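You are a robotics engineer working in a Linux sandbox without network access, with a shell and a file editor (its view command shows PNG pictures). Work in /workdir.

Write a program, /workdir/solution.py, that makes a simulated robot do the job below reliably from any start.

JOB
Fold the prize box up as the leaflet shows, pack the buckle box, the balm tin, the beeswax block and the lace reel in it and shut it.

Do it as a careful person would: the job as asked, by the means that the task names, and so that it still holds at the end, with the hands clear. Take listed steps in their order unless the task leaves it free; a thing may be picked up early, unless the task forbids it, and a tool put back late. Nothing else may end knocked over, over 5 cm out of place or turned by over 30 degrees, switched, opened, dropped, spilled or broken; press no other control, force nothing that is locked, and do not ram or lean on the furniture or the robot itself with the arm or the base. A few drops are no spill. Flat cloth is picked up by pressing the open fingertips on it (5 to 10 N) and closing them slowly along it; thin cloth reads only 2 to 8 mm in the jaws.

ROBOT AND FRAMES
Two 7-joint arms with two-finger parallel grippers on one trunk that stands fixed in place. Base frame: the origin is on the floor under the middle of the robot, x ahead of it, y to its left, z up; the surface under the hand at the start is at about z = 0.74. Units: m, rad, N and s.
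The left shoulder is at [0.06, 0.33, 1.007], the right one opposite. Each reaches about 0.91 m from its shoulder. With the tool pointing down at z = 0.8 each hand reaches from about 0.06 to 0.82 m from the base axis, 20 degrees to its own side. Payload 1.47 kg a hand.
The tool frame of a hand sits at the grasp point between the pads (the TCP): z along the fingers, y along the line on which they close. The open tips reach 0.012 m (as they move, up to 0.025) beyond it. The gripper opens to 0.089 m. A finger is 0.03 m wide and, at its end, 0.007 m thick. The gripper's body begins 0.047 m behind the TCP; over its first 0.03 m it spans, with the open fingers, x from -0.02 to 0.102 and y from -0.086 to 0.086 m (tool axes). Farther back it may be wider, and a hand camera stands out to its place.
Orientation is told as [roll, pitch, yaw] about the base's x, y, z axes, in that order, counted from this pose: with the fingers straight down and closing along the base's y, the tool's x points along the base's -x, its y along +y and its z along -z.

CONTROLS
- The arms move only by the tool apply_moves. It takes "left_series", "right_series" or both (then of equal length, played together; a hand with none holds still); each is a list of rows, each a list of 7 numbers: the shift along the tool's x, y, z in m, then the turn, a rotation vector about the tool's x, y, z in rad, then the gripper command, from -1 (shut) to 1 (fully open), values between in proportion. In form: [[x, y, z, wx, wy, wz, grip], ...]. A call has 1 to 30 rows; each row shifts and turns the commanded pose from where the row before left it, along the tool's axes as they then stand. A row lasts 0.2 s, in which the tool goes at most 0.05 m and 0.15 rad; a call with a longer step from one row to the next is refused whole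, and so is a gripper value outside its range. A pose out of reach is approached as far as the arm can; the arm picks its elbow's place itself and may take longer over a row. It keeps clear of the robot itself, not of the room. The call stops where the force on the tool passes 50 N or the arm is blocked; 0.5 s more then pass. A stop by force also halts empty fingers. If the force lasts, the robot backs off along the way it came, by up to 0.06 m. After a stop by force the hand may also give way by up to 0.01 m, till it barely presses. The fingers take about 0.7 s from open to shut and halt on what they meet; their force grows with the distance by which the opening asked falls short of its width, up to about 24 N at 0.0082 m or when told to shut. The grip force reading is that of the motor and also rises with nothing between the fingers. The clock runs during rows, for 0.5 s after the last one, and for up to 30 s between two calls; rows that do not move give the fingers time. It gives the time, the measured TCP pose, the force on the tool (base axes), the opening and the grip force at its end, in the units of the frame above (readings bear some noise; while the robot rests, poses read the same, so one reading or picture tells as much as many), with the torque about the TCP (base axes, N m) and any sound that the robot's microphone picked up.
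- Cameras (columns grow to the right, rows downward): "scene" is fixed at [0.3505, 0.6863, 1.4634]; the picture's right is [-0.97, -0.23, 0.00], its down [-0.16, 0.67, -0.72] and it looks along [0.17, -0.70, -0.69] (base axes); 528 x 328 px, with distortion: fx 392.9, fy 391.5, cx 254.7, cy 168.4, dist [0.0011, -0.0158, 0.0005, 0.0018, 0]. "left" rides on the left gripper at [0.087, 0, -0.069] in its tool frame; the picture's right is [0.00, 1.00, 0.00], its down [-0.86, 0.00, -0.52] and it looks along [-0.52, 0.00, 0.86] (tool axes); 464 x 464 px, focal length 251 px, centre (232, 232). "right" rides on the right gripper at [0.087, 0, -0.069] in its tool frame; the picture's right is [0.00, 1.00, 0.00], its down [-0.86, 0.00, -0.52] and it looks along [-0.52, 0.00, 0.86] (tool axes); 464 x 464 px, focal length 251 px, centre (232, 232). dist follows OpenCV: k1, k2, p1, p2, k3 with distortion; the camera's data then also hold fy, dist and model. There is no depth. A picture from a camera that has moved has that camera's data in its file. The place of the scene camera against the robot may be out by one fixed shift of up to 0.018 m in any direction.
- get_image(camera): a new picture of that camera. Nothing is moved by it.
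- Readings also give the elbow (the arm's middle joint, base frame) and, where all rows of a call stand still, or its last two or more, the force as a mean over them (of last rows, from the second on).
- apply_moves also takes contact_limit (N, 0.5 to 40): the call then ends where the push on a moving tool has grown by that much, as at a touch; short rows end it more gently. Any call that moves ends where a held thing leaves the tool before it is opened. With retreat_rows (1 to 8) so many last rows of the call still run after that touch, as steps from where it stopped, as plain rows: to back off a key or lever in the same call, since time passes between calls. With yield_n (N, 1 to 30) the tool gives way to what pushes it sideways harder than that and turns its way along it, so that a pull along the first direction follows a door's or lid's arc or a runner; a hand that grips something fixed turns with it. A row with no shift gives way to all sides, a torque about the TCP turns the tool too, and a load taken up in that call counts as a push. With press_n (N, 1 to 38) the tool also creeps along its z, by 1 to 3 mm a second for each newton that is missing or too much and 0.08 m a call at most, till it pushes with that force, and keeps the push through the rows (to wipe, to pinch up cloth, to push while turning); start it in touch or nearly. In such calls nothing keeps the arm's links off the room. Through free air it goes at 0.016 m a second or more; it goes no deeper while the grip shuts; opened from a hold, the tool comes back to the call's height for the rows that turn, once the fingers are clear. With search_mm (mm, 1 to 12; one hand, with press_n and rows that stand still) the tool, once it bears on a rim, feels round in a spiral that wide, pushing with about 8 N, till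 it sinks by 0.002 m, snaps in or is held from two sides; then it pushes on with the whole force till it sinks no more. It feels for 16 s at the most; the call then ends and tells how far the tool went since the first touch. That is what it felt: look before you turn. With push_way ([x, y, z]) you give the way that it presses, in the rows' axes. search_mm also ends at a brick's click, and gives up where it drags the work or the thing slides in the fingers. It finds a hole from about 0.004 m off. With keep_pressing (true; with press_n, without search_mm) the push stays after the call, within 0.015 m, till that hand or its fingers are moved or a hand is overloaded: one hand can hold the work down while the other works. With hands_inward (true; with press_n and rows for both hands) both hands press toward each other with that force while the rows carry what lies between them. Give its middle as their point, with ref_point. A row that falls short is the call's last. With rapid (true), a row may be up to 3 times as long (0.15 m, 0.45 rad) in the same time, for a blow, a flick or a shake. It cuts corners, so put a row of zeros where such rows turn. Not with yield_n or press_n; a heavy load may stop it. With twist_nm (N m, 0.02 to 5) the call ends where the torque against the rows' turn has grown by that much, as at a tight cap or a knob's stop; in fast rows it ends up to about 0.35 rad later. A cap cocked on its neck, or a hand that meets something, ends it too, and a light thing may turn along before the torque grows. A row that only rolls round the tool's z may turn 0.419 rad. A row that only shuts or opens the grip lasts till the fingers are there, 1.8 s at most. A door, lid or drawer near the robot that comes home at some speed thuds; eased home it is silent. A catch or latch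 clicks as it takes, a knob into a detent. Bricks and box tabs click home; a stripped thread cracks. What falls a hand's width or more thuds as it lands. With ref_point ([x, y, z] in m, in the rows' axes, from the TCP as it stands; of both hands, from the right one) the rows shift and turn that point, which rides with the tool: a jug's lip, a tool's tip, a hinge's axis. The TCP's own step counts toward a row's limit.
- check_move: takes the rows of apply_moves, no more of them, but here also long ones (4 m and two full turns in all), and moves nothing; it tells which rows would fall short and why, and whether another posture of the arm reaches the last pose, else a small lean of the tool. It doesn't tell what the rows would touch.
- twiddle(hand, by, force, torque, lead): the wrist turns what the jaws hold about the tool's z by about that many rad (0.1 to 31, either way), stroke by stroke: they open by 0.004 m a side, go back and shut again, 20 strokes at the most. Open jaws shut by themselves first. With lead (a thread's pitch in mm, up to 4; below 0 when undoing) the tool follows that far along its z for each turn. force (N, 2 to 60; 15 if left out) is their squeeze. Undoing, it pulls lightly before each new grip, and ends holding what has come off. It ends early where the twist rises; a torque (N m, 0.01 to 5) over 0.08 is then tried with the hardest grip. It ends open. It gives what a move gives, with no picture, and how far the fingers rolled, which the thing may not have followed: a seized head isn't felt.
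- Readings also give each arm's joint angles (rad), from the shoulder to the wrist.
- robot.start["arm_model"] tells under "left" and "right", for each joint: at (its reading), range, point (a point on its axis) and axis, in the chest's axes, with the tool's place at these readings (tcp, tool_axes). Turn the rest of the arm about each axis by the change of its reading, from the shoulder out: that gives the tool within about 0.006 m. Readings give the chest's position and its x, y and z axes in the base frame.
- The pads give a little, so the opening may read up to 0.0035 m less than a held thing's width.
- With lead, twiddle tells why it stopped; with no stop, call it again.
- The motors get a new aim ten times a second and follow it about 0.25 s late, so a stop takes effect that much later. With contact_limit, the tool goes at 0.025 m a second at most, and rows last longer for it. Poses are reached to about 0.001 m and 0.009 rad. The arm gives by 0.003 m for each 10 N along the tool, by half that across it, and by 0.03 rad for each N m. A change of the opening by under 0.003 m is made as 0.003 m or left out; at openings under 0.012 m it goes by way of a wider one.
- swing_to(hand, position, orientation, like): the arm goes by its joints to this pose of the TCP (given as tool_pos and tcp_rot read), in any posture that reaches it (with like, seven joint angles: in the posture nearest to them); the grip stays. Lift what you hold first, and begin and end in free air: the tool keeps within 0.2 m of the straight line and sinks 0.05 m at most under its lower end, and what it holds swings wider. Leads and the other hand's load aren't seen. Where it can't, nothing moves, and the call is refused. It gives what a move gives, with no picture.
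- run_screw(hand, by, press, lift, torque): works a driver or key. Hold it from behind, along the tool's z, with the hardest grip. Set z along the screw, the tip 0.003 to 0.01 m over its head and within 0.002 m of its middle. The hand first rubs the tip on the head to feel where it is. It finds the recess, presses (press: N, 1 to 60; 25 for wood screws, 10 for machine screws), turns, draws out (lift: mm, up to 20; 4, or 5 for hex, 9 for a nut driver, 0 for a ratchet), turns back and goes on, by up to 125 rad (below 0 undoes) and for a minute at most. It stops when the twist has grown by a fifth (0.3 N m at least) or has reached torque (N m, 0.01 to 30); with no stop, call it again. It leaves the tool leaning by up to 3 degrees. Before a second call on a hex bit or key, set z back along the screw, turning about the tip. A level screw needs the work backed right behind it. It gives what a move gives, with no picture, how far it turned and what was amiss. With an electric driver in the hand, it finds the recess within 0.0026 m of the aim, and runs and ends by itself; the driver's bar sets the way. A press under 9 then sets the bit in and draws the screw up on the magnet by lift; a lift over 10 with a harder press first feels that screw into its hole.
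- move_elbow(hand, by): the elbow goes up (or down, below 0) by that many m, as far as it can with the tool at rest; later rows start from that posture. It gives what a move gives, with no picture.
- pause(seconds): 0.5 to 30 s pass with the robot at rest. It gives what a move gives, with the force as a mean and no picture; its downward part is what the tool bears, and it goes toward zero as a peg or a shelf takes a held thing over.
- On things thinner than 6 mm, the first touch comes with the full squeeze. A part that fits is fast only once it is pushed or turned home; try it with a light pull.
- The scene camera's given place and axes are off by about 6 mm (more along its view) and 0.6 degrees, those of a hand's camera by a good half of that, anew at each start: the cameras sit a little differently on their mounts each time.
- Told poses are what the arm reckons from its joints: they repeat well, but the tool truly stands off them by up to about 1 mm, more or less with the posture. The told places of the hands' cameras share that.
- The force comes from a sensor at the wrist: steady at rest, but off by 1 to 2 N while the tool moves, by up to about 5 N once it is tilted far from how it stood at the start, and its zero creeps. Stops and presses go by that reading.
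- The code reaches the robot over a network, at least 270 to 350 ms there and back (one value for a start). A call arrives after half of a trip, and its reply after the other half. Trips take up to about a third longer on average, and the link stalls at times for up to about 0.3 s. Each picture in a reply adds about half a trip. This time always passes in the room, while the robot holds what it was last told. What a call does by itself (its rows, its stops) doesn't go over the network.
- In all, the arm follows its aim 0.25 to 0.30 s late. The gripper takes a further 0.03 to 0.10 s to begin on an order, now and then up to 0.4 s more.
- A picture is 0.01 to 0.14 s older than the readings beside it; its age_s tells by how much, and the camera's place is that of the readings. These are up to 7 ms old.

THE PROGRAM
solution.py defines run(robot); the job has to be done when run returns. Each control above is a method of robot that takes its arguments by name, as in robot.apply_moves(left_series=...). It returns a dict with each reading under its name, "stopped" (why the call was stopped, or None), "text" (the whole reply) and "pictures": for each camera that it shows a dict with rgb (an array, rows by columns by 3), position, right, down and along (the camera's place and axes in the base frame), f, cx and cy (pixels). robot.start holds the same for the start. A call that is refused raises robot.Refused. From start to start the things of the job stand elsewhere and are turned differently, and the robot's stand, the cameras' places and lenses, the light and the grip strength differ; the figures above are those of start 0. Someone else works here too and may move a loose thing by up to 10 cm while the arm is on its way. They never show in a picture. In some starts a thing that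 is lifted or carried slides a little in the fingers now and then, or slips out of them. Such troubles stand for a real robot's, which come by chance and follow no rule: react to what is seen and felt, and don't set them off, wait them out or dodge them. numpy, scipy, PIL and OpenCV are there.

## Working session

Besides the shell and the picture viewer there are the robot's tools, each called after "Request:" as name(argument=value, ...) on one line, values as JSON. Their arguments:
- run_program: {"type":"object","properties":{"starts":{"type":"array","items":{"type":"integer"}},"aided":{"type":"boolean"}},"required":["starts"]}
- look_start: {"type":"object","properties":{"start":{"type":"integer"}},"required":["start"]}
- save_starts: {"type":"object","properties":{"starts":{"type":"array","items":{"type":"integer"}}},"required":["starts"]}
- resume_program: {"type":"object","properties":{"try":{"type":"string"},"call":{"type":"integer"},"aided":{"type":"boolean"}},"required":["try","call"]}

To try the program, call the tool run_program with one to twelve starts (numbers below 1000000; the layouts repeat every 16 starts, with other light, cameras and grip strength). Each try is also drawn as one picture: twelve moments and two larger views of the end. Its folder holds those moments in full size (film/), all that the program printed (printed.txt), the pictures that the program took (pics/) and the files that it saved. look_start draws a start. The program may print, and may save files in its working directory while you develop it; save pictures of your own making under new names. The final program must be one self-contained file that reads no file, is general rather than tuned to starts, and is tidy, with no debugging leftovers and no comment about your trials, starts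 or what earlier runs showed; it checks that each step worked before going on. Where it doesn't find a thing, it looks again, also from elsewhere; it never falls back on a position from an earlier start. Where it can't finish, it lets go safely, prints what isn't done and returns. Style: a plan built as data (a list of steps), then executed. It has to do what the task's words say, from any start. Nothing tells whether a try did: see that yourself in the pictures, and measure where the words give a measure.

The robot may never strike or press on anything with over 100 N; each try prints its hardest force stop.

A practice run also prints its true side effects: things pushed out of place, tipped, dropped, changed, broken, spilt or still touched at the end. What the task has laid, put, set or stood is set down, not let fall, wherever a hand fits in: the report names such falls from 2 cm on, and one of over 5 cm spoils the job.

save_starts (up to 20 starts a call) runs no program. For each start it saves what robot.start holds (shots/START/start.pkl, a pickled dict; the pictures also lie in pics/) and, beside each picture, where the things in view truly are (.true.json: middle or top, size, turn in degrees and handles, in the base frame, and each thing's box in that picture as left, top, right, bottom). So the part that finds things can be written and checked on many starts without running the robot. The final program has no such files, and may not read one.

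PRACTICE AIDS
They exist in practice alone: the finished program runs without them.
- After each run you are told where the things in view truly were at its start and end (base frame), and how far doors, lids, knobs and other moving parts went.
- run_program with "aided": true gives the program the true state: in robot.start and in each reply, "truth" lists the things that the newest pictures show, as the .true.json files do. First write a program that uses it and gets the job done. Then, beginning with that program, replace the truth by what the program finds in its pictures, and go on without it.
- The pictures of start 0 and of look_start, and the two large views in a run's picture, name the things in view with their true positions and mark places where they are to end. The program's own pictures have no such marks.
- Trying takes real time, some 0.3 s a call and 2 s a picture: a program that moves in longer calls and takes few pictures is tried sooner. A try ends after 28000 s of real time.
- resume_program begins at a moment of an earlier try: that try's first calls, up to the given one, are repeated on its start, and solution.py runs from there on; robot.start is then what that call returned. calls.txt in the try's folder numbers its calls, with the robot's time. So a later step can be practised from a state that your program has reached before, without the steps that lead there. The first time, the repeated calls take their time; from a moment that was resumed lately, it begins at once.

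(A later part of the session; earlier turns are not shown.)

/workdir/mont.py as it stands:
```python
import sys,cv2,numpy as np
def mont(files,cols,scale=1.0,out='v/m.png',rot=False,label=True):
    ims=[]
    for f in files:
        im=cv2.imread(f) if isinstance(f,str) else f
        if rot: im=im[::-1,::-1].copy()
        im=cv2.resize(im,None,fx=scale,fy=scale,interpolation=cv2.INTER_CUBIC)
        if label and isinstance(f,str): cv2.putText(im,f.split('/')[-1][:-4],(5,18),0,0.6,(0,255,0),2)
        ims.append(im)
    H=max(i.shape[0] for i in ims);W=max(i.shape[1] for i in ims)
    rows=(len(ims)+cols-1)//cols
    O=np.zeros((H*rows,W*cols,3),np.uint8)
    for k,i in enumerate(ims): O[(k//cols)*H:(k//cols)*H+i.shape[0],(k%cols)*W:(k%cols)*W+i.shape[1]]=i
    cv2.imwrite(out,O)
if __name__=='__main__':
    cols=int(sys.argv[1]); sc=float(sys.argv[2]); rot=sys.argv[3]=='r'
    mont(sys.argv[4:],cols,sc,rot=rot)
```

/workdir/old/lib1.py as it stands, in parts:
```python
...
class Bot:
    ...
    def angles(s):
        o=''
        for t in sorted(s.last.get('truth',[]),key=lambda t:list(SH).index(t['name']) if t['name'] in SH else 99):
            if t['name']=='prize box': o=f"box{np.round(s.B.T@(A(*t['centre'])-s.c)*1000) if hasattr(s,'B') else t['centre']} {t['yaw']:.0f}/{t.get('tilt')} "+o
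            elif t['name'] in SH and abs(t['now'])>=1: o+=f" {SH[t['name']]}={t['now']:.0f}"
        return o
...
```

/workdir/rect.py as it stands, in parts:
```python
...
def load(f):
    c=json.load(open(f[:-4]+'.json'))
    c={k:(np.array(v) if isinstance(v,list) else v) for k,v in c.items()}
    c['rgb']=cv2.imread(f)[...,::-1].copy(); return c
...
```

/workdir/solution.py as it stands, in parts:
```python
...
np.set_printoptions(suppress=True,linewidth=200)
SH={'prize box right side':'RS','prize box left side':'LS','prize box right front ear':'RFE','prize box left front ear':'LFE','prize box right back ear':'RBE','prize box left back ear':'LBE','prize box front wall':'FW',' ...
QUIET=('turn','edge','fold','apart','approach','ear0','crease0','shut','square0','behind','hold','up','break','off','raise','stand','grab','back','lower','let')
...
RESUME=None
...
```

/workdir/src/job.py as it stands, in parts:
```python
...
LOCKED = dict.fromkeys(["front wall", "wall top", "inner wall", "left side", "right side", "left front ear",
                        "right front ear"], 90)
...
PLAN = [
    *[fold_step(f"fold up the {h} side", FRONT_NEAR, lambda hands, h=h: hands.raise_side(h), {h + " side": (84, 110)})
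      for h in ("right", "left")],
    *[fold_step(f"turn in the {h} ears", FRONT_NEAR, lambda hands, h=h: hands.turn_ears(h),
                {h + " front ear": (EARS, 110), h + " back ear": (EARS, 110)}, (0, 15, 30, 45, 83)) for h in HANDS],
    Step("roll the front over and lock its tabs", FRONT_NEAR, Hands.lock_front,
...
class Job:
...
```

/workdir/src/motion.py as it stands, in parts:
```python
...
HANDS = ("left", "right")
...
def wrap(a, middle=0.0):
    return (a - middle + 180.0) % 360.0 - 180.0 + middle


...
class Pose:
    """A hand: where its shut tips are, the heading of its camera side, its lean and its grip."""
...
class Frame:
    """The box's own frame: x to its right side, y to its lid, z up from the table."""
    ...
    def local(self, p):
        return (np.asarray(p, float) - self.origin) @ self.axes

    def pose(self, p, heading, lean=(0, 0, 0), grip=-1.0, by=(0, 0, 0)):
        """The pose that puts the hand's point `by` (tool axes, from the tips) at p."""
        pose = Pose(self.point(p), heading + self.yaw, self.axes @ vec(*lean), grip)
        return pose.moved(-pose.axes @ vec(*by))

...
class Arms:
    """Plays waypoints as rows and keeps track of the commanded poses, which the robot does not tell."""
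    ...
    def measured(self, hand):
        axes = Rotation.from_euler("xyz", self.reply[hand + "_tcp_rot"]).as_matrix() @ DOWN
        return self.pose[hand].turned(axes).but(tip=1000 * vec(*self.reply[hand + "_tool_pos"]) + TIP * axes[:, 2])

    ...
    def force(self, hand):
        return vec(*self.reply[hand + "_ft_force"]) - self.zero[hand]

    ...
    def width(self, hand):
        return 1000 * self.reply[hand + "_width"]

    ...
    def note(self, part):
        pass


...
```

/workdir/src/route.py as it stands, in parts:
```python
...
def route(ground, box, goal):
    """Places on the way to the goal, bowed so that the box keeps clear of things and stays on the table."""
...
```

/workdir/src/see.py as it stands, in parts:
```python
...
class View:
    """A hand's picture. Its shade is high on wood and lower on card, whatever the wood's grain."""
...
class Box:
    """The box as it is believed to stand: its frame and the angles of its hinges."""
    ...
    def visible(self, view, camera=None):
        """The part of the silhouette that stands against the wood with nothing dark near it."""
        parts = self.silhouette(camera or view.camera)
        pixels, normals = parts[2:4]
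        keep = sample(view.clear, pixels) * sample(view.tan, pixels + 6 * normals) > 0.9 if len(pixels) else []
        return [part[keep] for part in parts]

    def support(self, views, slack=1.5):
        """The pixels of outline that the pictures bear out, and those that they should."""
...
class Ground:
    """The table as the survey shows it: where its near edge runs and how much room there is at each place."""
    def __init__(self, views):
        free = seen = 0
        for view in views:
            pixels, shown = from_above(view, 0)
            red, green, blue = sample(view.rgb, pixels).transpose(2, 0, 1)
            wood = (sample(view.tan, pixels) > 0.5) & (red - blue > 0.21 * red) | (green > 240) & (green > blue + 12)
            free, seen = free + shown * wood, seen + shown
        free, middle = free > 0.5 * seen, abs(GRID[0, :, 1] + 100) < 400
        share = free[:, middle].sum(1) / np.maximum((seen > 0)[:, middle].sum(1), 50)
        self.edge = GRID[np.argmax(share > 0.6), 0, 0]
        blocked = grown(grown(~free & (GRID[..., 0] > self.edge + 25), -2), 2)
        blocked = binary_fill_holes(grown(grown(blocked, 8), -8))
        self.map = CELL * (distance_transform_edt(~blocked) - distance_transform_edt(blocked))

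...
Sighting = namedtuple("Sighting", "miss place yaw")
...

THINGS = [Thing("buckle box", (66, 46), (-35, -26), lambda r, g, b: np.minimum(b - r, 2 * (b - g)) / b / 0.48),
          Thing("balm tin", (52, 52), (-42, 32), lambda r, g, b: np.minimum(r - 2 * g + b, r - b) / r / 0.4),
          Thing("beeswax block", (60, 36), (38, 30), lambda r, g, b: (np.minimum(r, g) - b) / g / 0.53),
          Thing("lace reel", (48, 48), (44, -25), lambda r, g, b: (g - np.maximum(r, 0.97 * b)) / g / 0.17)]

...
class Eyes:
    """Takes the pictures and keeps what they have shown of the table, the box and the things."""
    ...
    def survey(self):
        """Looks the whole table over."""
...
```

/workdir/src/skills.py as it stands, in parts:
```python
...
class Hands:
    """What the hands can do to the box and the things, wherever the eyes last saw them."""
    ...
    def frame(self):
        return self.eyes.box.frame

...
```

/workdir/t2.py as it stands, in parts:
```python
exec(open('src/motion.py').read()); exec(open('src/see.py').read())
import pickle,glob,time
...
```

View /workdir/v/m.png

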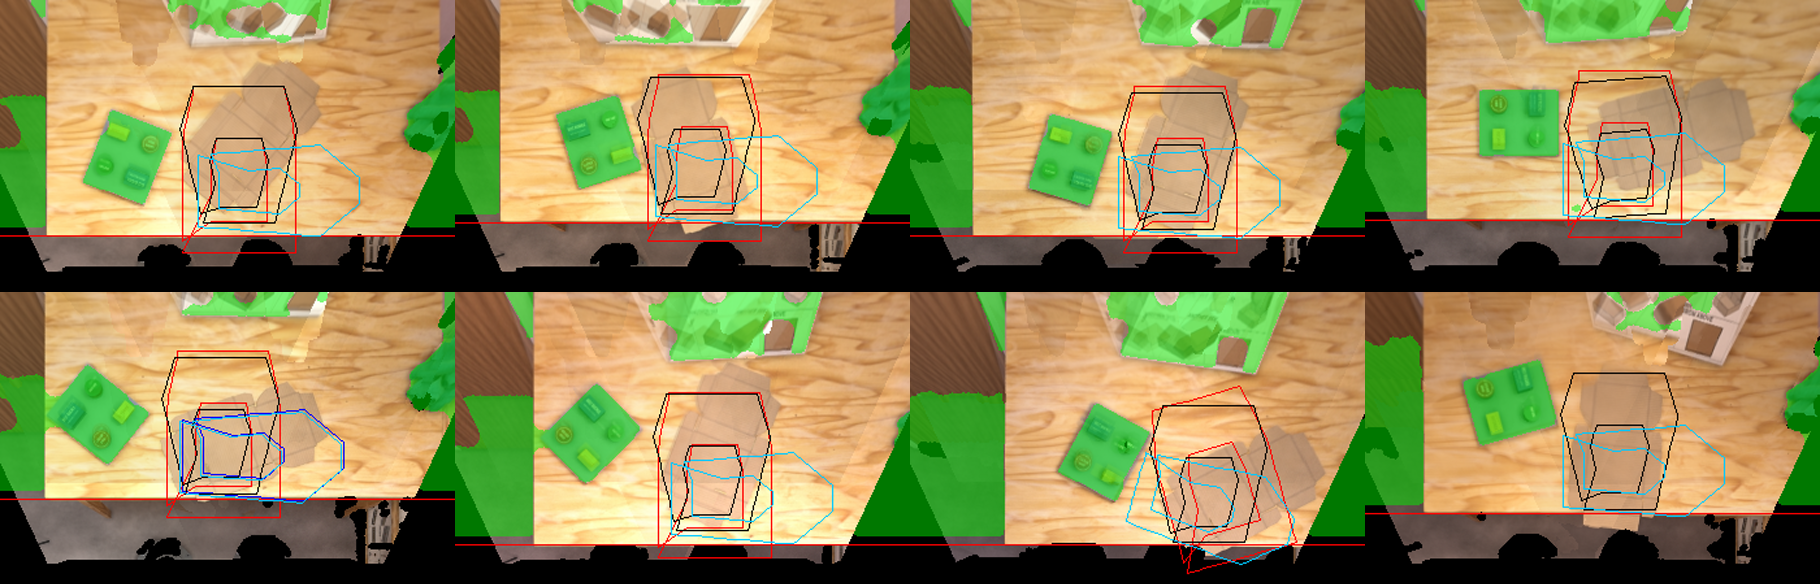

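```bash
cd /workdir; python - <<'E'
import pickle,glob
out,T=pickle.load(open(glob.glob('runs/047_start16/survey.pkl')[0],'rb')); TT={t['name']:t for o in out for t in o[4]}
for k in ('buckle box','balm tin','beeswax block','lace reel','prize box','prize box lid'): print(TT[k])
s=open('src/see.py').read()
s=s.replace("| (green > 240) & (green > blue + 12)","| (green > 238)")
open('src/see.py','w').write(s)
E
cat > src/dev.py <<'E'


import pickle, zlib, base64, inspect, time
np.set_printoptions(suppress=True,linewidth=200,precision=1)
SH={'right side':'RS','left side':'LS','right front ear':'RFE','left front ear':'LFE','right back ear':'RBE','left back ear':'LBE','front wall':'FW','wall top':'WT','inner wall':'IW','back wall':'BW','lid':'LID','flap':'FL','right wing':'RW','left wing':'LW'}
TN={k:'prize box '+{'flap':'lid flap','right wing':'right lid wing','left wing':'left lid wing'}.get(k,k) for k in SH}
DBG={'job':None,'T':{},'ang':{},'looks':[],'step':'','pics':[],'n':0,'log':open('moves.txt','w')}
GUIDE=False; RESUME=None; UNTIL=99
def _truth(reply):
    for t in reply.get('truth') or []: DBG['T'][t['name']]=t
def _true_box():
    T=DBG['T']
    if 'prize box' not in T: return None
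    t=T['prize box']; return Box(Frame(1000*t['centre'][0],1000*t['centre'][1],wrap(t['yaw'],-130)),{k:T[v]['now'] for k,v in TN.items() if v in T})
def _state():
    b=_true_box(); o=''
    if b is None: return o
    F=DBG['job'].eyes.box.frame; c=F.local(b.frame.origin); o+=f" box({c[0]:.0f},{c[1]:.0f}) {wrap(b.frame.yaw-F.yaw):.0f}/{DBG['T']['prize box'].get('tilt')}"
    for k,v in SH.items():
        if abs(b.angles[k]-DBG['ang'].get(k,0))>=1.5: o+=f" {v}={b.angles[k]:.0f}"; DBG['ang'][k]=b.angles[k]
    return o
def _log(o): DBG['log'].write(o+'\n'); DBG['log'].flush()
def _note(self,part):
    _truth(self.reply); F=DBG['job'].eyes.box.frame
    fr=[f for f in inspect.stack(0)[1:6] if f.function not in('move','_pause')][0]
    o=f"{DBG['n']} {fr.function} t={self.reply['clock']}"
    for h in HANDS:
        f=self.force(h)@F.axes; m=self.measured(h); c=self.pose[h]
        if h in part:
            t=F.local(m.tip); o+=f" {h[0].upper()}({t[0]:.0f},{t[1]:.0f},{t[2]:.0f}) e{np.linalg.norm(m.tip-c.tip):.0f}"
            if c.grip>-1 or self.width(h)>1: o+=f" w{self.width(h):.0f}"
        if np.linalg.norm(f)>1.4: o+=f" {h[0]}F({f[0]:.0f},{f[1]:.0f},{f[2]:.0f})"
    notes=' | '.join(l for l in self.reply['text'].split('\n') if not l.startswith(('left_','right_','clock','chest','left joints','right joints')))
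    notes=notes.replace("the force on the tool changed by as much as was asked; the commanded pose now lies on the row's line, as far along as the tool got",'touch')
    _log(o+_state()+' '+notes[:260])
    if notes and not notes.endswith('touch'): print('   !',fr.function,self.reply['clock'],notes[:200])
Arms.note=_note
_p0=Arms.pause
def _pause(self,seconds): _p0(self,seconds); self.note({})
Arms.pause=_pause
Hands.felt=lambda self,*a:_log('    felt '+' '.join(f'{v:.1f}' if v is not None else 'None' for v in a))
class _Robot:
    def __init__(self,r): self.r=r; self.start=r.start; self.Refused=r.Refused
    def __getattr__(self,k):
        def call(**a):
            out=getattr(self.r,k)(**a); DBG['n']+=1; _truth(out)
            if k=='get_image':
                p=dict(out['pictures'][a['camera']]); p['rgb']=cv2.imencode('.png',p['rgb'])[1]
                e=DBG['job'].eyes
                DBG['pics'].append(dict(hand=a['camera'],picture=p,mount=e.mounts.get(a['camera']),step=DBG['step'],n=DBG['n'],T=dict(DBG['T']),place=e.box.frame.place,angles=dict(e.box.angles),loose=list(e.loose),by=[f.function for f in inspect.stack(0)[1:6]]))
            return out
        return call
def _looked(self,box,views):
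    t=_true_box(); s=box.support(views,2); o=f"  look {DBG['n']} t={self.arms.reply['clock']:.0f} {box.frame.place.round()} s={s[0]/max(s[1],1):.2f}/{s[1]:.0f}"
    if t is not None:
        c=t.frame.local(box.frame.origin); o+=f" err({c[0]:.1f},{c[1]:.1f},{box.frame.yaw-t.frame.yaw:.1f})"
    for k,v in SH.items():
        if (t is not None and abs(t.angles[k]-box.angles[k])>6) or abs(box.angles[k]-DBG.setdefault('shown',{}).get(k,0))>3:
            o+=f" {v}={box.angles[k]:.0f}"+(f"/{t.angles[k]:.0f}" if t is not None else ''); DBG['shown'][k]=box.angles[k]
    bad=t is not None and (np.hypot(*c[:2])>3 or abs(box.frame.yaw-t.frame.yaw)>1.2 or any(abs(t.angles[k]-box.angles[k])>(5 if k in self.loose else 25) for k in SH))
    if GUIDE and bad:
        locked=t.angles['inner wall']>80
        box.__init__(t.frame,{**t.angles,**(LOCKED if locked else {})}); o+=' GUIDED'
    print(o); _log(o)
Eyes.looked=_looked
def _save(job,i):
    e=job.eyes
    S=dict(i=i,pose={h:(p.tip,p.heading,p.lean,p.grip) for h,p in job.arms.pose.items()},zero=job.arms.zero,mounts=e.mounts,place=e.box.frame.place,angles=e.box.angles,loose=e.loose,bent=dict(e.bent),cal=job.calibrated,n=DBG['n'],
           things={t.name:tuple(s) if s else None for t,s in e.things.items()},ground=e.ground and (e.ground.edge,e.ground.map.clip(-120,120).astype(np.int8)))
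    open('states.txt','a').write(f"{i} {DBG['n']} "+base64.b64encode(zlib.compress(pickle.dumps(S))).decode()+'\n')
def _load(job):
    S=pickle.loads(zlib.decompress(base64.b64decode(RESUME))); e=job.eyes
    job.arms.pose={h:Pose(*p) for h,p in S['pose'].items()}; job.arms.zero=S['zero']; e.mounts=S['mounts']; e.box=Box(Frame(*S['place']),S['angles']); e.loose=S['loose']; e.bent=S['bent']; job.calibrated=S['cal']; DBG['n']=S['n']
    e.things={t:S['things'][t.name] and Sighting(*S['things'][t.name]) for t in THINGS}
    e.ground=Ground.__new__(Ground); e.ground.edge,e.ground.map=S['ground'][0],S['ground'][1].astype(float)
    return S['i']
_i0=Job.__init__; _do0=Job.do; _run0=run
def _init(self,robot):
    _i0(self,robot); DBG['job']=self; DBG['first']=_load(self) if RESUME else 0
def _do(self,step):
    i=[s is step for s in PLAN].index(True)
    if i<DBG['first']: return True
    _save(self,i)
    if i>UNTIL: raise StopIteration
    DBG['step']=step.name; o=f"[{i}] {step.name} (call {DBG['n']})"; print(o); _log(o)
    return _do0(self,step)
Job.__init__=_init; Job.do=_do
def run(robot):
    _truth(robot.start)
    try: _run0(_Robot(robot))
    except StopIteration: pass
    finally: pickle.dump(DBG['pics'],open('pics.pkl','wb'))
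E
cat > mk.sh <<'E'
#!/bin/bash
# mk.sh [options-line] [run step]
cat src/motion.py src/see.py src/route.py src/skills.py src/job.py src/dev.py > solution.py
echo "$1" >> solution.py
if [ -n "$2" ]; then R=$(ls -d runs/$2*); L=$(grep "^$3 " $(find $R -name states.txt) | tail -1); echo "RESUME='$(echo $L | cut -d' ' -f3)'" >> solution.py; echo "$R call $(echo $L | cut -d' ' -f2)"; fi
python -c "compile(open('solution.py').read(),'s','exec')"
E
bash mk.sh "GUIDE=True; UNTIL=4"; python -m pyflakes solution.py 2>&1 | head
```

```text
{'name': 'buckle box', 'centre': [0.447, 0.22, 0.762], 'size': [0.066, 0.046, 0.02], 'yaw': 69.0, 'tilt': 0, 'foot_top_z': [0.752, 0.772]}
{'name': 'balm tin', 'centre': [0.55, 0.18, 0.762], 'size': [0.052, 0.052, 0.02], 'yaw': 69.0, 'tilt': 0, 'foot_top_z': [0.752, 0.772]}
{'name': 'beeswax block', 'centre': [0.586, 0.273, 0.761], 'size': [0.06, 0.036, 0.019], 'yaw': 69.0, 'tilt': 0, 'foot_top_z': [0.752, 0.771]}
{'name': 'lace reel', 'centre': [0.483, 0.313, 0.762], 'size': [0.048, 0.048, 0.02], 'yaw': 69.0, 'tilt': 0, 'foot_top_z': [0.752, 0.772]}
{'name': 'prize box', 'centre': [0.533, -0.099, 0.741], 'size': [0.183, 0.153, 0.003], 'yaw': -129.0, 'tilt': 0, 'foot_top_z': [0.74, 0.743]}
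{'name': 'prize box lid', 'centre': [0.686, -0.224, 0.741], 'moves': 'turns', 'axis': [-0.63, -0.77, 0.0], 'pivot': [0.63, -0.179, 0.741], 'now': 0.0, 'shut_open': [90.0, 0.0]}
python3.13: No module named pyflakes
```

Request:
run_program(starts=[16], aided=true)

```text
start 16: the program ran to its end; ended at 720 s after 272 calls; force stops 0; side effects: none; picture: runs/048_start16/film.png
truly, at the start (base frame, m): prize box middle [0.533, -0.099, 0.741], turned -129.0 degrees; buckle box middle [0.447, 0.22, 0.762], turned 69.0 degrees; prize box inside top [0.534, -0.1, 0.743], turned -129.0 degrees; balm tin middle [0.55, 0.18, 0.762], turned 69.0 degrees; beeswax block middle [0.586, 0.273, 0.761], turned 69.0 degrees; lace reel middle [0.483, 0.313, 0.762], turned 69.0 degrees; small prize board middle [0.512, 0.248, 0.746], turned 69.0 degrees; prize box right side middle [0.459, -0.189, 0.741], turned to 0.0 degrees (shut 90.0, open 0.0); prize box right front ear middle [0.38, -0.124, 0.741], turned to -0.0 degrees (shut 90.0, open 0.0); prize box front wall middle [0.454, -0.035, 0.741], turned to -0.0 degrees (shut 90.0, open 0.0); prize box wall top middle [0.433, -0.018, 0.741], turned to -0.0 degrees (shut 90.0, open 0.0); prize box inner wall middle [0.411, 0.0, 0.741], turned to -0.0 degrees (shut 90.0, open 0.0); prize box right back ear middle [0.537, -0.253, 0.741], turned to 0.0 degrees (shut 90.0, open 0.0); prize box back wall middle [0.611, -0.163, 0.741], turned to -0.0 degrees (shut 90.0, open 0.0); prize box left side middle [0.606, -0.009, 0.741], turned to 0.0 degrees (shut 90.0, open 0.0); prize box left front ear middle [0.527, 0.055, 0.741], turned to -0.0 degrees (shut 90.0, open 0.0)
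truly, at the end (base frame, m): prize box middle [0.424, -0.087, 0.742], turned -94.0 degrees; buckle box middle [0.447, 0.22, 0.762], turned 69.0 degrees; prize box inside top [0.425, -0.087, 0.743], turned -94.0 degrees; balm tin middle [0.55, 0.18, 0.762], turned 69.0 degrees; lace reel middle [0.483, 0.313, 0.762], turned 69.0 degrees; prize box right back ear middle [0.497, -0.157, 0.767], turned to 79.9 degrees (shut 90.0, open 0.0); prize box right side middle [0.418, -0.179, 0.766], turned to 87.4 degrees (shut 90.0, open 0.0); small prize board middle [0.512, 0.248, 0.746], turned 69.0 degrees; prize box inner wall middle [0.321, -0.08, 0.799], turned to 57.9 degrees (shut 90.0, open 0.0); prize box back wall middle [0.525, -0.094, 0.742], turned to 0.0 degrees (shut 90.0, open 0.0); prize box left back ear middle [0.505, -0.028, 0.766], turned to 82.2 degrees (shut 90.0, open 0.0); prize box right front ear middle [0.343, -0.145, 0.767], turned to 83.4 degrees (shut 90.0, open 0.0); prize box left side middle [0.43, 0.005, 0.766], turned to 89.3 degrees (shut 90.0, open 0.0); prize box wall top middle [0.309, -0.079, 0.777], turned to 26.1 degrees (shut 90.0, open 0.0); prize box front wall middle [0.329, -0.08, 0.758], turned to 40.4 degrees (shut 90.0, open 0.0); prize box right lid wing middle [0.617, -0.206, 0.742], turned to 0.0 degrees (shut 90.0, open 0.0)
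truly, parts that move: prize box right side turns from 90 (shut) to 0 (open) degrees: 0 at the start, 0 to 148.1 on the way, 87.4 at the end; prize box right front ear turns from 90 (shut) to 0 (open) degrees: -0 at the start, -34.2 to 141.1 on the way, 83.4 at the end; prize box front wall turns from 90 (shut) to 0 (open) degrees: -0 at the start, -0 to 91.4 on the way, 40.4 at the end; prize box wall top turns from 90 (shut) to 0 (open) degrees: -0 at the start, -1.2 to 59.4 on the way, 26.1 at the end; prize box inner wall turns from 90 (shut) to 0 (open) degrees: -0 at the start, -1.8 to 121.5 on the way, 57.9 at the end; prize box right back ear turns from 90 (shut) to 0 (open) degrees: 0 at the start, -34.1 to 140.1 on the way, 79.9 at the end; prize box back wall turns from 90 (shut) to 0 (open) degrees: -0 at the start, -0 to 0.1 on the way, 0 at the end; prize box left side turns from 90 (shut) to 0 (open) degrees: 0 at the start, 0 to 150.8 on the way, 89.3 at the end
[0] fold up the right side (call 0)
  look 14 t=31 [434. -86. -99.] s=0.85/997 err(-1.6,3.6,0.1) GUIDED
  look 22 t=48 [420. -85. -92.] s=0.85/1108 err(-0.8,4.5,-0.3) GUIDED
  look 49 t=118 [420. -80. -92.] s=0.78/1129 err(-0.5,2.1,0.3) RS=101/88 RFE=0/-17 RBE=0/-17 GUIDED
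[1] fold up the left side (call 49)
  look 66 t=170 [420. -81. -92.] s=0.86/1270 err(-1.4,1.7,0.2) RS=88/88 RFE=-17/-17 RBE=-17/-17
fold up the left side: not done yet
  look 83 t=222 [419. -82. -92.] s=0.82/1283 err(-1.7,2.1,-0.6) LS=5/5
fold up the left side: not done yet
  look 104 t=282 [420. -85. -92.] s=0.80/1625 err(-2.2,1.6,0.2) LS=106/90 LFE=0/-23 LBE=0/-23 GUIDED
[2] turn in the left ears (call 104)
  look 117 t=327 [421. -84. -92.] s=0.87/1223 err(-2.0,1.8,0.3) LS=88/87 LFE=83/81 LBE=83/82
[3] turn in the right ears (call 117)
  look 130 t=371 [422. -85. -92.] s=0.89/1127 err(-2.1,1.5,0.2) RFE=83/81 RBE=83/80
[4] roll the front over and lock its tabs (call 130)
  look 167 t=459 [420. -82. -92.] s=0.93/1530 err(-0.8,0.8,0.0) RFE=90/85 LFE=90/86 FW=80/41 WT=40/33 IW=0/71 GUIDED
roll the front over and lock its tabs: not done yet
  look 193 t=524 [423. -83. -92.] s=0.97/1660 err(-1.5,2.7,-0.5) RFE=90/83 FW=48/40 WT=80/28 IW=0/62 GUIDED
roll the front over and lock its tabs: not done yet
  look 219 t=588 [423. -84. -93.] s=0.99/1977 err(-1.4,1.8,0.0) RFE=90/83 RBE=80/80 FW=40/40 WT=80/27 IW=0/60 GUIDED
roll the front over and lock its tabs: not done yet
  look 246 t=654 [427. -85. -93.] s=0.96/2062 err(-1.1,4.6,-0.2) RFE=90/83 WT=80/26 IW=0/58 GUIDED
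roll the front over and lock its tabs: not done yet
  look 272 t=719 [428. -86. -94.] s=0.96/2054 err(-1.4,4.0,-0.1) RFE=90/83 WT=80/26 IW=0/58 GUIDED
roll the front over and lock its tabs: not done yet
Not done: roll the front over and lock its tabs; raise the back wall; lay the lid back; fold up the right wing; fold up the left wing; fold up the flap; raise the lid; pack the buckle box; pack the balm tin; pack the beeswax block; pack the lace reel; shut the lid
```

```bash
cd /workdir; ls runs/048*/; sed -n 1,112p runs/048*/moves.txt | cut -c1-150 | grep -v "^.* go t\|look"
```

```text
calls.txt
film
film.png
moves.txt
pics
pics.pkl
printed.txt
solution.py
states.txt
[0] fold up the right side (call 0)
7 press t=17.0 L(-24,-7,11) e1 R(48,241,10) e2 box(3,1) 1/0 
8 press t=18.3 L(-24,-6,5) e2 lF(-1,0,2) R(48,243,4) e3 rF(0,0,3) box(3,1) 1/0 
9 press t=19.4 L(-24,-6,5) e5 lF(-1,-2,8) R(48,242,4) e5 rF(2,-0,7) box(3,1) 1/0 
10 press t=20.6 L(-24,-6,5) e5 lF(-1,-3,9) R(48,242,4) e6 rF(2,-1,9) box(3,1) 1/0 
11 drag t=24.9 L(63,-112,5) e6 lF(-3,3,9) R(-40,126,5) e7 rF(1,3,8) box(59,-83) 31/0 
12 drag t=26.6 L(-23,-7,12) e0 R(47,242,12) e1 box(-9,18) -9/0 
15 press t=36.0 L(-20,-10,11) e1 R(50,244,9) e1 box(0,0) 0/0 
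16 press t=37.3 L(-20,-10,5) e2 lF(-1,-1,4) R(50,244,4) e2 rF(1,-2,4) box(0,0) 0/0 
17 press t=38.4 L(-20,-9,5) e4 lF(-3,-1,8) R(50,244,4) e4 rF(2,-3,8) box(0,0) 0/0 
18 press t=39.5 L(-20,-9,5) e4 lF(-3,-1,9) R(50,244,4) e5 rF(3,-3,9) box(0,0) 0/0 
19 drag t=41.4 L(-14,-27,5) e5 lF(-2,3,7) R(16,234,4) e6 rF(3,0,8) box(2,-13) 7/0 
20 drag t=43.1 L(-20,-10,12) e1 R(50,244,13) e1 box(-2,3) -2/0 
29 press t=68.3 L(-6,1,14) e1 R(123,-0,24) e0 w50 box(1,-2) 0/0 
30 press t=69.8 L(-5,0,8) e5 lF(-3,-1,8) box(1,-2) 0/0 
31 press t=70.9 L(-5,1,8) e8 lF(-5,-4,16) box(1,-2) 0/0 
32 catch t=73.1 L(-5,1,8) e9 lF(-1,-2,14) R(123,-0,0) e2 w50 rF(1,-2,3) box(2,-2) 0/0 
33 catch t=75.0 lF(-2,-2,14) R(116,0,0) e3 w51 rF(5,0,2) box(2,-1) 0/0 
34 catch t=76.1 lF(-2,-1,15) R(115,0,-0) e5 w52 rF(9,-1,3) box(1,-1) 0/0 
35 catch t=77.2 lF(-2,-1,15) R(115,0,-0) e5 w52 rF(10,-1,3) box(1,-1) 0/0 
    felt 0.4 6.0
36 fold t=82.5 lF(-8,0,16) R(87,4,46) e11 w55 rF(22,-10,25) box(-4,1) 0/0 RS=53 
37 fold t=85.4 lF(-7,1,17) R(92,-0,69) e1 w26 box(-5,2) 0/0 
38 fold t=86.7 lF(-7,1,16) R(92,-0,69) e1 box(-5,2) 0/0 
39 crease t=88.8 lF(-6,1,16) R(137,-0,8) e0 rF(0,-1,-1) box(-5,2) 0/0 
40 crease t=92.7 lF(-6,1,15) R(65,0,21) e4 rF(7,-6,12) box(-5,2) 0/0 RS=142 RFE=-14 RBE=-14 
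41 crease t=95.6 lF(-6,1,15) rF(5,-4,9) box(-5,2) 0/0 RS=144 RFE=-22 RBE=-22 
    felt 156.0 147.9
42 crease t=96.9 lF(-6,1,15) R(63,0,20) e4 rF(6,-4,11) box(-5,2) 0/0 RFE=-25 RBE=-25 
43 crease t=99.8 lF(-6,1,15) rF(5,-4,10) box(-5,2) 0/0 RS=146 RFE=-28 RBE=-28 
    felt 158.9 149.8
44 crease t=100.9 lF(-6,1,15) R(63,0,19) e4 rF(6,-4,11) box(-5,2) 0/0 
45 crease t=103.8 lF(-6,1,16) rF(6,-4,11) box(-5,2) 0/0 RFE=-31 RBE=-31 
    felt 160.4 151.1
46 crease t=110.7 lF(-6,1,16) rF(5,-3,10) box(-5,2) 0/0 RS=148 RFE=-34 RBE=-34 
47 crease t=114.0 lF(-6,1,16) R(130,-0,75) e0 box(-5,2) 0/0 RS=88 RFE=-17 RBE=-17 
[1] fold up the left side (call 49)
50 press t=126.0 L(-124,-0,24) e1 w50 R(6,0,13) e1 box(0,0) 0/0 
51 press t=127.5 R(5,0,8) e5 rF(2,-4,12) box(0,0) 0/0 
52 press t=128.6 R(5,0,8) e7 rF(3,-6,18) box(0,0) 0/0 
53 catch t=130.8 L(-123,-0,1) e2 w50 lF(-1,-1,4) R(5,0,8) e8 rF(0,-1,15) box(0,0) 0/0 
54 catch t=132.6 L(-115,0,0) e2 w51 lF(-4,-1,3) rF(0,-1,15) box(0,0) 0/0 
55 catch t=133.9 L(-114,0,-0) e5 w52 lF(-8,-1,5) rF(0,-1,15) box(0,0) 0/0 
56 catch t=135.1 L(-114,0,-0) e6 w53 lF(-10,-1,7) rF(1,-1,15) box(0,0) 0/0 
    felt -0.2 6.9
57 fold t=139.8 L(-78,-1,43) e1 w50 rF(2,-1,16) box(2,0) 0/0 
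58 fold t=142.7 L(-92,-0,69) e1 w26 rF(3,-1,17) box(2,0) 0/0 
59 fold t=144.2 L(-92,-0,69) e0 rF(2,-1,16) box(2,0) 0/0 
60 crease t=146.1 L(-136,-0,8) e1 rF(3,-1,17) box(2,1) 0/0 
61 crease t=150.0 L(-63,-0,18) e0 rF(3,-1,16) box(2,1) 0/0 
62 crease t=152.9 rF(3,-1,16) box(2,1) 0/0 
    felt 156.0 152.5
63 crease t=159.8 rF(3,-1,16) box(2,1) 0/0 
64 crease t=163.1 L(-129,-0,75) e0 rF(3,-1,16) box(2,1) 0/0 
67 press t=177.8 L(-124,-0,23) e0 w50 R(6,0,13) e1 box(1,-2) -0/0 
68 press t=179.3 R(6,0,8) e5 rF(3,-5,15) box(1,-2) -0/0 
69 press t=180.5 R(6,0,8) e6 rF(3,-6,18) box(1,-2) -0/0 
70 catch t=182.6 L(-124,-0,0) e2 w50 lF(-1,0,4) R(6,0,8) e7 rF(1,-2,18) box(1,-2) -0/0 
71 catch t=184.6 L(-115,0,0) e2 w50 lF(-3,0,5) rF(1,-2,18) box(1,-2) -0/0 
72 catch t=186.0 L(-113,0,0) e4 w52 lF(-7,-1,7) rF(2,-2,18) box(1,-2) -0/0 
73 catch t=187.1 L(-113,0,0) e5 w52 lF(-10,-0,6) rF(2,-2,18) box(1,-2) -0/0 
    felt -1.4 6.4
74 fold t=191.8 L(-76,-0,43) e0 w50 rF(3,-3,18) box(3,-2) -0/0 LS=6 
75 fold t=194.7 L(-91,0,69) e1 w26 rF(3,-2,18) box(3,-2) -0/0 
76 fold t=196.2 L(-91,-0,69) e0 rF(3,-2,18) box(3,-2) -0/0 
77 crease t=198.2 L(-135,0,8) e0 rF(3,-2,18) box(3,-2) -0/0 
78 crease t=202.1 L(-62,-0,17) e1 rF(3,-2,17) box(3,-2) -0/0 
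79 crease t=205.0 rF(3,-2,18) box(3,-2) -0/0 
    felt 156.0 153.1
80 crease t=211.9 rF(3,-2,18) box(3,-2) 1/0 
81 crease t=215.0 L(-129,0,75) e1 rF(3,-2,18) box(3,-2) 1/0 
84 press t=229.6 L(-124,0,23) e1 w50 R(7,0,13) e1 box(2,-2) 1/0 
85 press t=231.2 R(7,0,8) e5 rF(3,-4,14) box(2,-1) 1/0 
86 press t=232.3 R(7,0,8) e6 rF(4,-6,18) box(2,-1) 1/0 
87 catch t=234.5 L(-124,0,1) e2 w51 lF(-1,1,4) R(7,0,8) e7 rF(1,-2,16) box(2,-1) 1/0 
88 catch t=236.4 L(-115,1,0) e2 w51 lF(-3,0,6) rF(1,-2,16) box(2,-1) 1/0 
89 catch t=237.8 L(-113,0,0) e3 w52 lF(-7,-1,7) rF(1,-2,16) box(2,-1) 1/0 
90 catch t=238.9 L(-112,0,-0) e5 w53 lF(-10,-2,9) rF(1,-2,16) box(2,-1) 1/0 
    felt -1.9 6.1
91 fold t=243.6 L(-78,-0,42) e2 w51 lF(-4,0,1) rF(2,-2,16) box(3,-1) -0/0 LS=71 
92 fold t=246.5 L(-90,-1,68) e1 w26 rF(2,-2,16) box(3,-1) -0/0 LS=53 
93 fold t=247.8 L(-90,-1,68) e1 rF(2,-2,16) box(3,-1) -0/0 
94 crease t=249.7 L(-134,0,8) e1 rF(2,-2,16) box(3,-1) 1/0 
95 crease t=253.7 L(-63,1,22) e5 lF(-10,-3,10) rF(3,-0,14) box(5,-1) -0/0 LS=144 LFE=-18 LBE=-18 
96 crease t=256.6 lF(-7,-2,8) rF(3,-0,14) box(5,-1) -0/0 LS=146 LFE=-27 LBE=-27 
    felt 156.0 147.4
97 crease t=258.1 L(-61,1,20) e5 lF(-9,-2,12) rF(3,-0,14) box(5,-1) -0/0 LS=148 LFE=-30 LBE=-30 
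98 crease t=261.0 lF(-7,-2,9) rF(3,-0,14) box(5,-1) -0/0 LS=149 LFE=-38 LBE=-38 
    felt 159.2 150.3
99 crease t=262.1 L(-61,1,19) e4 lF(-7,-2,9) rF(3,-0,14) box(5,-1) -0/0 LFE=-40 LBE=-40 
100 crease t=265.0 lF(-6,-2,8) rF(3,-0,14) box(5,-1) -0/0 LFE=-43 LBE=-43 
    felt 160.4 151.1
101 crease t=271.9 lF(-6,-1,8) rF(3,-0,14) box(5,-1) -0/0 LS=151 LFE=-45 LBE=-45 
102 crease t=275.2 L(-128,-1,74) e1 rF(3,-0,14) box(5,-1) -0/0 LS=90 LFE=-23 LBE=-23 
[2] turn in the left ears (call 104)
```

```bash
cd /workdir; awk '/^\[4\]/{p=1} p' runs/048*/moves.txt | cut -c1-170 | grep -v "^.* go t\|look" | head -44
```

```text
[4] roll the front over and lock its tabs (call 130)
131 square t=378.4 L(-133,0,21) e0 R(132,1,21) e1 box(2,-2) -0/0 
132 square t=380.9 L(-107,0,37) e1 R(108,0,37) e0 box(0,-2) -0/0 RS=89 LS=91 
133 square t=382.8 L(-124,1,80) e1 R(123,0,80) e0 box(0,-2) -0/0 
134 press t=386.6 L(15,39,15) e0 R(-1,-158,24) e1 w56 box(0,-2) -0/0 
135 press t=388.3 L(16,40,9) e8 lF(-5,-3,12) box(1,-2) -0/0 
136 press t=389.6 L(16,40,9) e14 lF(-8,-6,22) box(1,-2) -0/0 
137 press t=390.8 L(16,40,9) e17 lF(-9,-7,27) box(1,-1) -0/0 
138 catch t=392.9 L(16,40,9) e18 lF(-1,0,24) R(-0,-158,-0) e1 w56 box(1,-1) -0/0 
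139 catch t=394.8 lF(-1,0,24) R(-0,-150,-1) e2 w57 rF(0,-5,1) box(2,-1) -0/0 
140 catch t=395.9 lF(-0,0,23) R(-1,-150,-1) e3 w58 rF(0,-7,2) box(2,-1) -0/0 IW=-2 
    felt 0.7 3.9
141 lift_front t=401.3 lF(1,2,23) R(0,-89,90) e1 w56 rF(-0,-2,-0) box(2,-1) -0/0 RS=84 LS=85 RFE=84 LFE=85 FW=57 WT=9 IW=8 
142 lift_front t=403.2 lF(1,2,23) R(-0,-58,95) e1 w50 rF(1,-2,0) box(2,-1) -0/0 RFE=88 LFE=88 FW=80 WT=7 IW=6 
143 lift_front t=405.9 lF(1,2,23) R(-0,-20,77) e1 w41 rF(1,-4,2) box(2,-1) -0/0 RFE=95 LFE=96 FW=91 WT=47 IW=13 
144 lift_front t=407.8 lF(1,2,23) rF(0,-3,2) box(2,-1) -0/0 
145 lift_front t=410.7 lF(1,2,23) R(-0,-105,107) e1 w40 box(2,-1) -0/0 RFE=82 LFE=83 FW=49 WT=23 IW=1 
146 lift_front t=412.2 lF(1,2,23) R(-1,-105,108) e1 box(2,-1) -0/0 
147 lock_front t=419.1 lF(-0,2,23) R(-0,-144,124) e1 box(2,-1) -0/0 
148 lock_front t=421.6 lF(0,2,23) R(0,-150,59) e0 box(2,-1) -0/0 
149 lock_front t=428.6 lF(0,1,23) R(-1,-25,58) e3 rF(0,-4,5) box(2,-1) -0/0 RFE=101 LFE=102 FW=91 WT=59 IW=25 
150 lock_front t=431.9 lF(1,2,23) R(-1,-32,11) e4 rF(-0,2,1) box(1,-1) -0/0 RS=86 RFE=89 LFE=89 FW=88 WT=56 IW=95 
151 lock_front t=433.2 L(16,40,9) e18 lF(1,2,23) R(-0,-35,9) e3 rF(-0,3,1) box(1,-1) -0/0 IW=99 
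152 lock_front t=434.4 L(16,40,9) e18 lF(1,1,23) R(-0,-38,6) e4 rF(-0,3,1) box(1,-1) -0/0 LS=87 IW=103 
153 lock_front t=435.8 L(16,40,9) e18 lF(1,1,23) R(-0,-41,5) e4 rF(-2,4,-2) box(1,-1) -0/0 IW=106 
154 lock_front t=437.1 L(16,40,9) e18 lF(1,0,23) R(-0,-44,5) e4 rF(-1,5,-3) box(2,-1) -0/0 IW=110 
155 lock_front t=438.4 L(16,40,9) e18 lF(1,0,23) R(0,-48,6) e3 rF(-0,4,-2) box(2,-1) -0/0 FW=90 IW=115 
156 lock_front t=439.8 L(16,40,9) e18 lF(1,-0,23) R(1,-51,7) e3 rF(1,3,-1) box(1,-1) -0/0 IW=119 
157 lock_front t=441.1 L(16,40,9) e18 lF(-1,1,23) R(1,-53,7) e4 rF(-0,5,-2) box(1,-1) -0/0 IW=122 
158 lock_front t=442.4 L(16,40,9) e18 lF(-0,-2,24) R(1,-54,7) e5 rF(1,7,-3) box(1,-2) -0/0 WT=58 
159 lock_front t=443.5 lF(-0,-1,24) R(1,-54,7) e5 rF(1,6,2) box(1,-2) -0/0 
160 lock_front t=444.6 lF(-1,-1,24) R(0,-55,5) e6 rF(1,5,3) box(1,-2) -0/0 
161 lock_front t=445.7 lF(-0,-1,24) R(-0,-55,3) e6 rF(1,5,4) box(1,-2) -0/0 WT=59 
162 lock_front t=447.0 lF(-0,-1,24) R(-0,-55,3) e7 rF(3,2,12) box(1,-2) -0/0 IW=120 
163 lock_front t=448.9 L(16,40,9) e18 lF(1,0,23) R(0,-46,5) e1 rF(-0,2,-0) box(1,-2) -0/0 WT=52 IW=116 
164 lock_front t=451.2 lF(1,0,23) R(-0,-72,56) e1 box(1,-2) -0/0 RFE=82 LFE=82 FW=32 WT=35 IW=86 
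165 lock_front t=454.7 lF(1,0,23) R(0,-73,79) e1 box(1,-2) -0/0 RS=88 LS=90 RFE=85 LFE=86 FW=41 WT=33 IW=71 
168 square t=466.6 L(-133,0,21) e1 R(133,0,21) e0 box(0,0) 0/0 
169 square t=469.2 L(-108,0,37) e1 R(108,0,37) e1 box(0,-1) 0/0 
170 square t=471.1 L(-124,0,80) e1 R(124,0,80) e0 box(0,-1) 0/0 
171 press t=474.8 L(15,38,14) e1 box(0,-1) 0/0 
172 press t=476.5 L(16,40,9) e8 lF(-3,-2,13) box(0,0) 0/0 
173 press t=477.9 L(16,40,9) e14 lF(-8,-5,22) box(0,0) 0/0 
174 press t=479.0 L(16,40,9) e17 lF(-9,-7,28) box(1,0) 0/0 
```

```bash
cd /workdir; cat > off.py <<'E'
for f in ('motion','see','route','skills','job'): exec(open(f'src/{f}.py').read())
import pickle,glob,time,sys
from mont import mont
np.set_printoptions(precision=1,suppress=True,linewidth=200)
SH={'right side':'RS','left side':'LS','right front ear':'RFE','left front ear':'LFE','right back ear':'RBE','left back ear':'LBE','front wall':'FW','wall top':'WT','inner wall':'IW','back wall':'BW','lid':'LID','flap':'FL','right wing':'RW','left wing':'LW'}
TN={k:'prize box '+{'flap':'lid flap','right wing':'right lid wing','left wing':'left lid wing'}.get(k,k) for k in SH}
def load(run):
    P=pickle.load(open(glob.glob(f'runs/{run}*/pics.pkl')[0],'rb'))
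    for p in P:
        p['picture']['rgb']=cv2.imdecode(p['picture']['rgb'],-1); T=p['T']
        if 'prize box' in T:
            t=T['prize box']; p['true']=Box(Frame(1000*t['centre'][0],1000*t['centre'][1],wrap(t['yaw'],-130)),{k:T[v]['now'] for k,v in TN.items() if v in T})
        p['belief']=Box(Frame(*p['place']),p['angles'])
    return P
def view(p,mount=None): return View(p['hand'],p['picture'],p['mount'] if mount is None else mount)
def draw(v,box,what='rgb',k=2,crop=None):
    im=v.rgb[...,::-1] if what=='rgb' else np.dstack([np.clip((v.shade+0.9)/1.2,0,1)*255]*3)
    im=cv2.resize(im.astype(np.uint8),None,fx=k,fy=k,interpolation=cv2.INTER_CUBIC)
    if box is not None:
        for x,y in box.visible(v)[2]: cv2.circle(im,(int((x+.5)*k*16-8),int((y+.5)*k*16-8)),14,(0,0,255),-1,cv2.LINE_AA,4)
    return im[crop[0]*k:crop[1]*k] if crop else im
E
python - <<'E'
exec(open('off.py').read())
P=load('048')
print([(i,p['n'],p['by'][1:3]) for i,p in enumerate(P)])
mont([draw(view(P[i]),P[i]['true'] if w=='rgb' else None,w,2,(20,290)) for i in (9,12,15) for w in('rgb','shade')],2,1,label=False)
E
```

```text
[(0, 2, ['survey', 'do']), (1, 3, ['survey', 'do']), (2, 5, ['survey', 'do']), (3, 6, ['survey', 'do']), (4, 14, ['over_box', 'look']), (5, 22, ['over_box', 'look']), (6, 24, ['over_box', 'calibrate']), (7, 26, ['over_box', 'calibrate']), (8, 28, ['over_box', 'calibrate']), (9, 49, ['over_box', 'look']), (10, 66, ['over_box', 'look']), (11, 83, ['over_box', 'look']), (12, 104, ['over_box', 'look']), (13, 117, ['over_box', 'look']), (14, 130, ['over_box', 'look']), (15, 167, ['over_box', 'look']), (16, 193, ['over_box', 'look']), (17, 219, ['over_box', 'look']), (18, 246, ['over_box', 'look']), (19, 272, ['over_box', 'look'])]
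```

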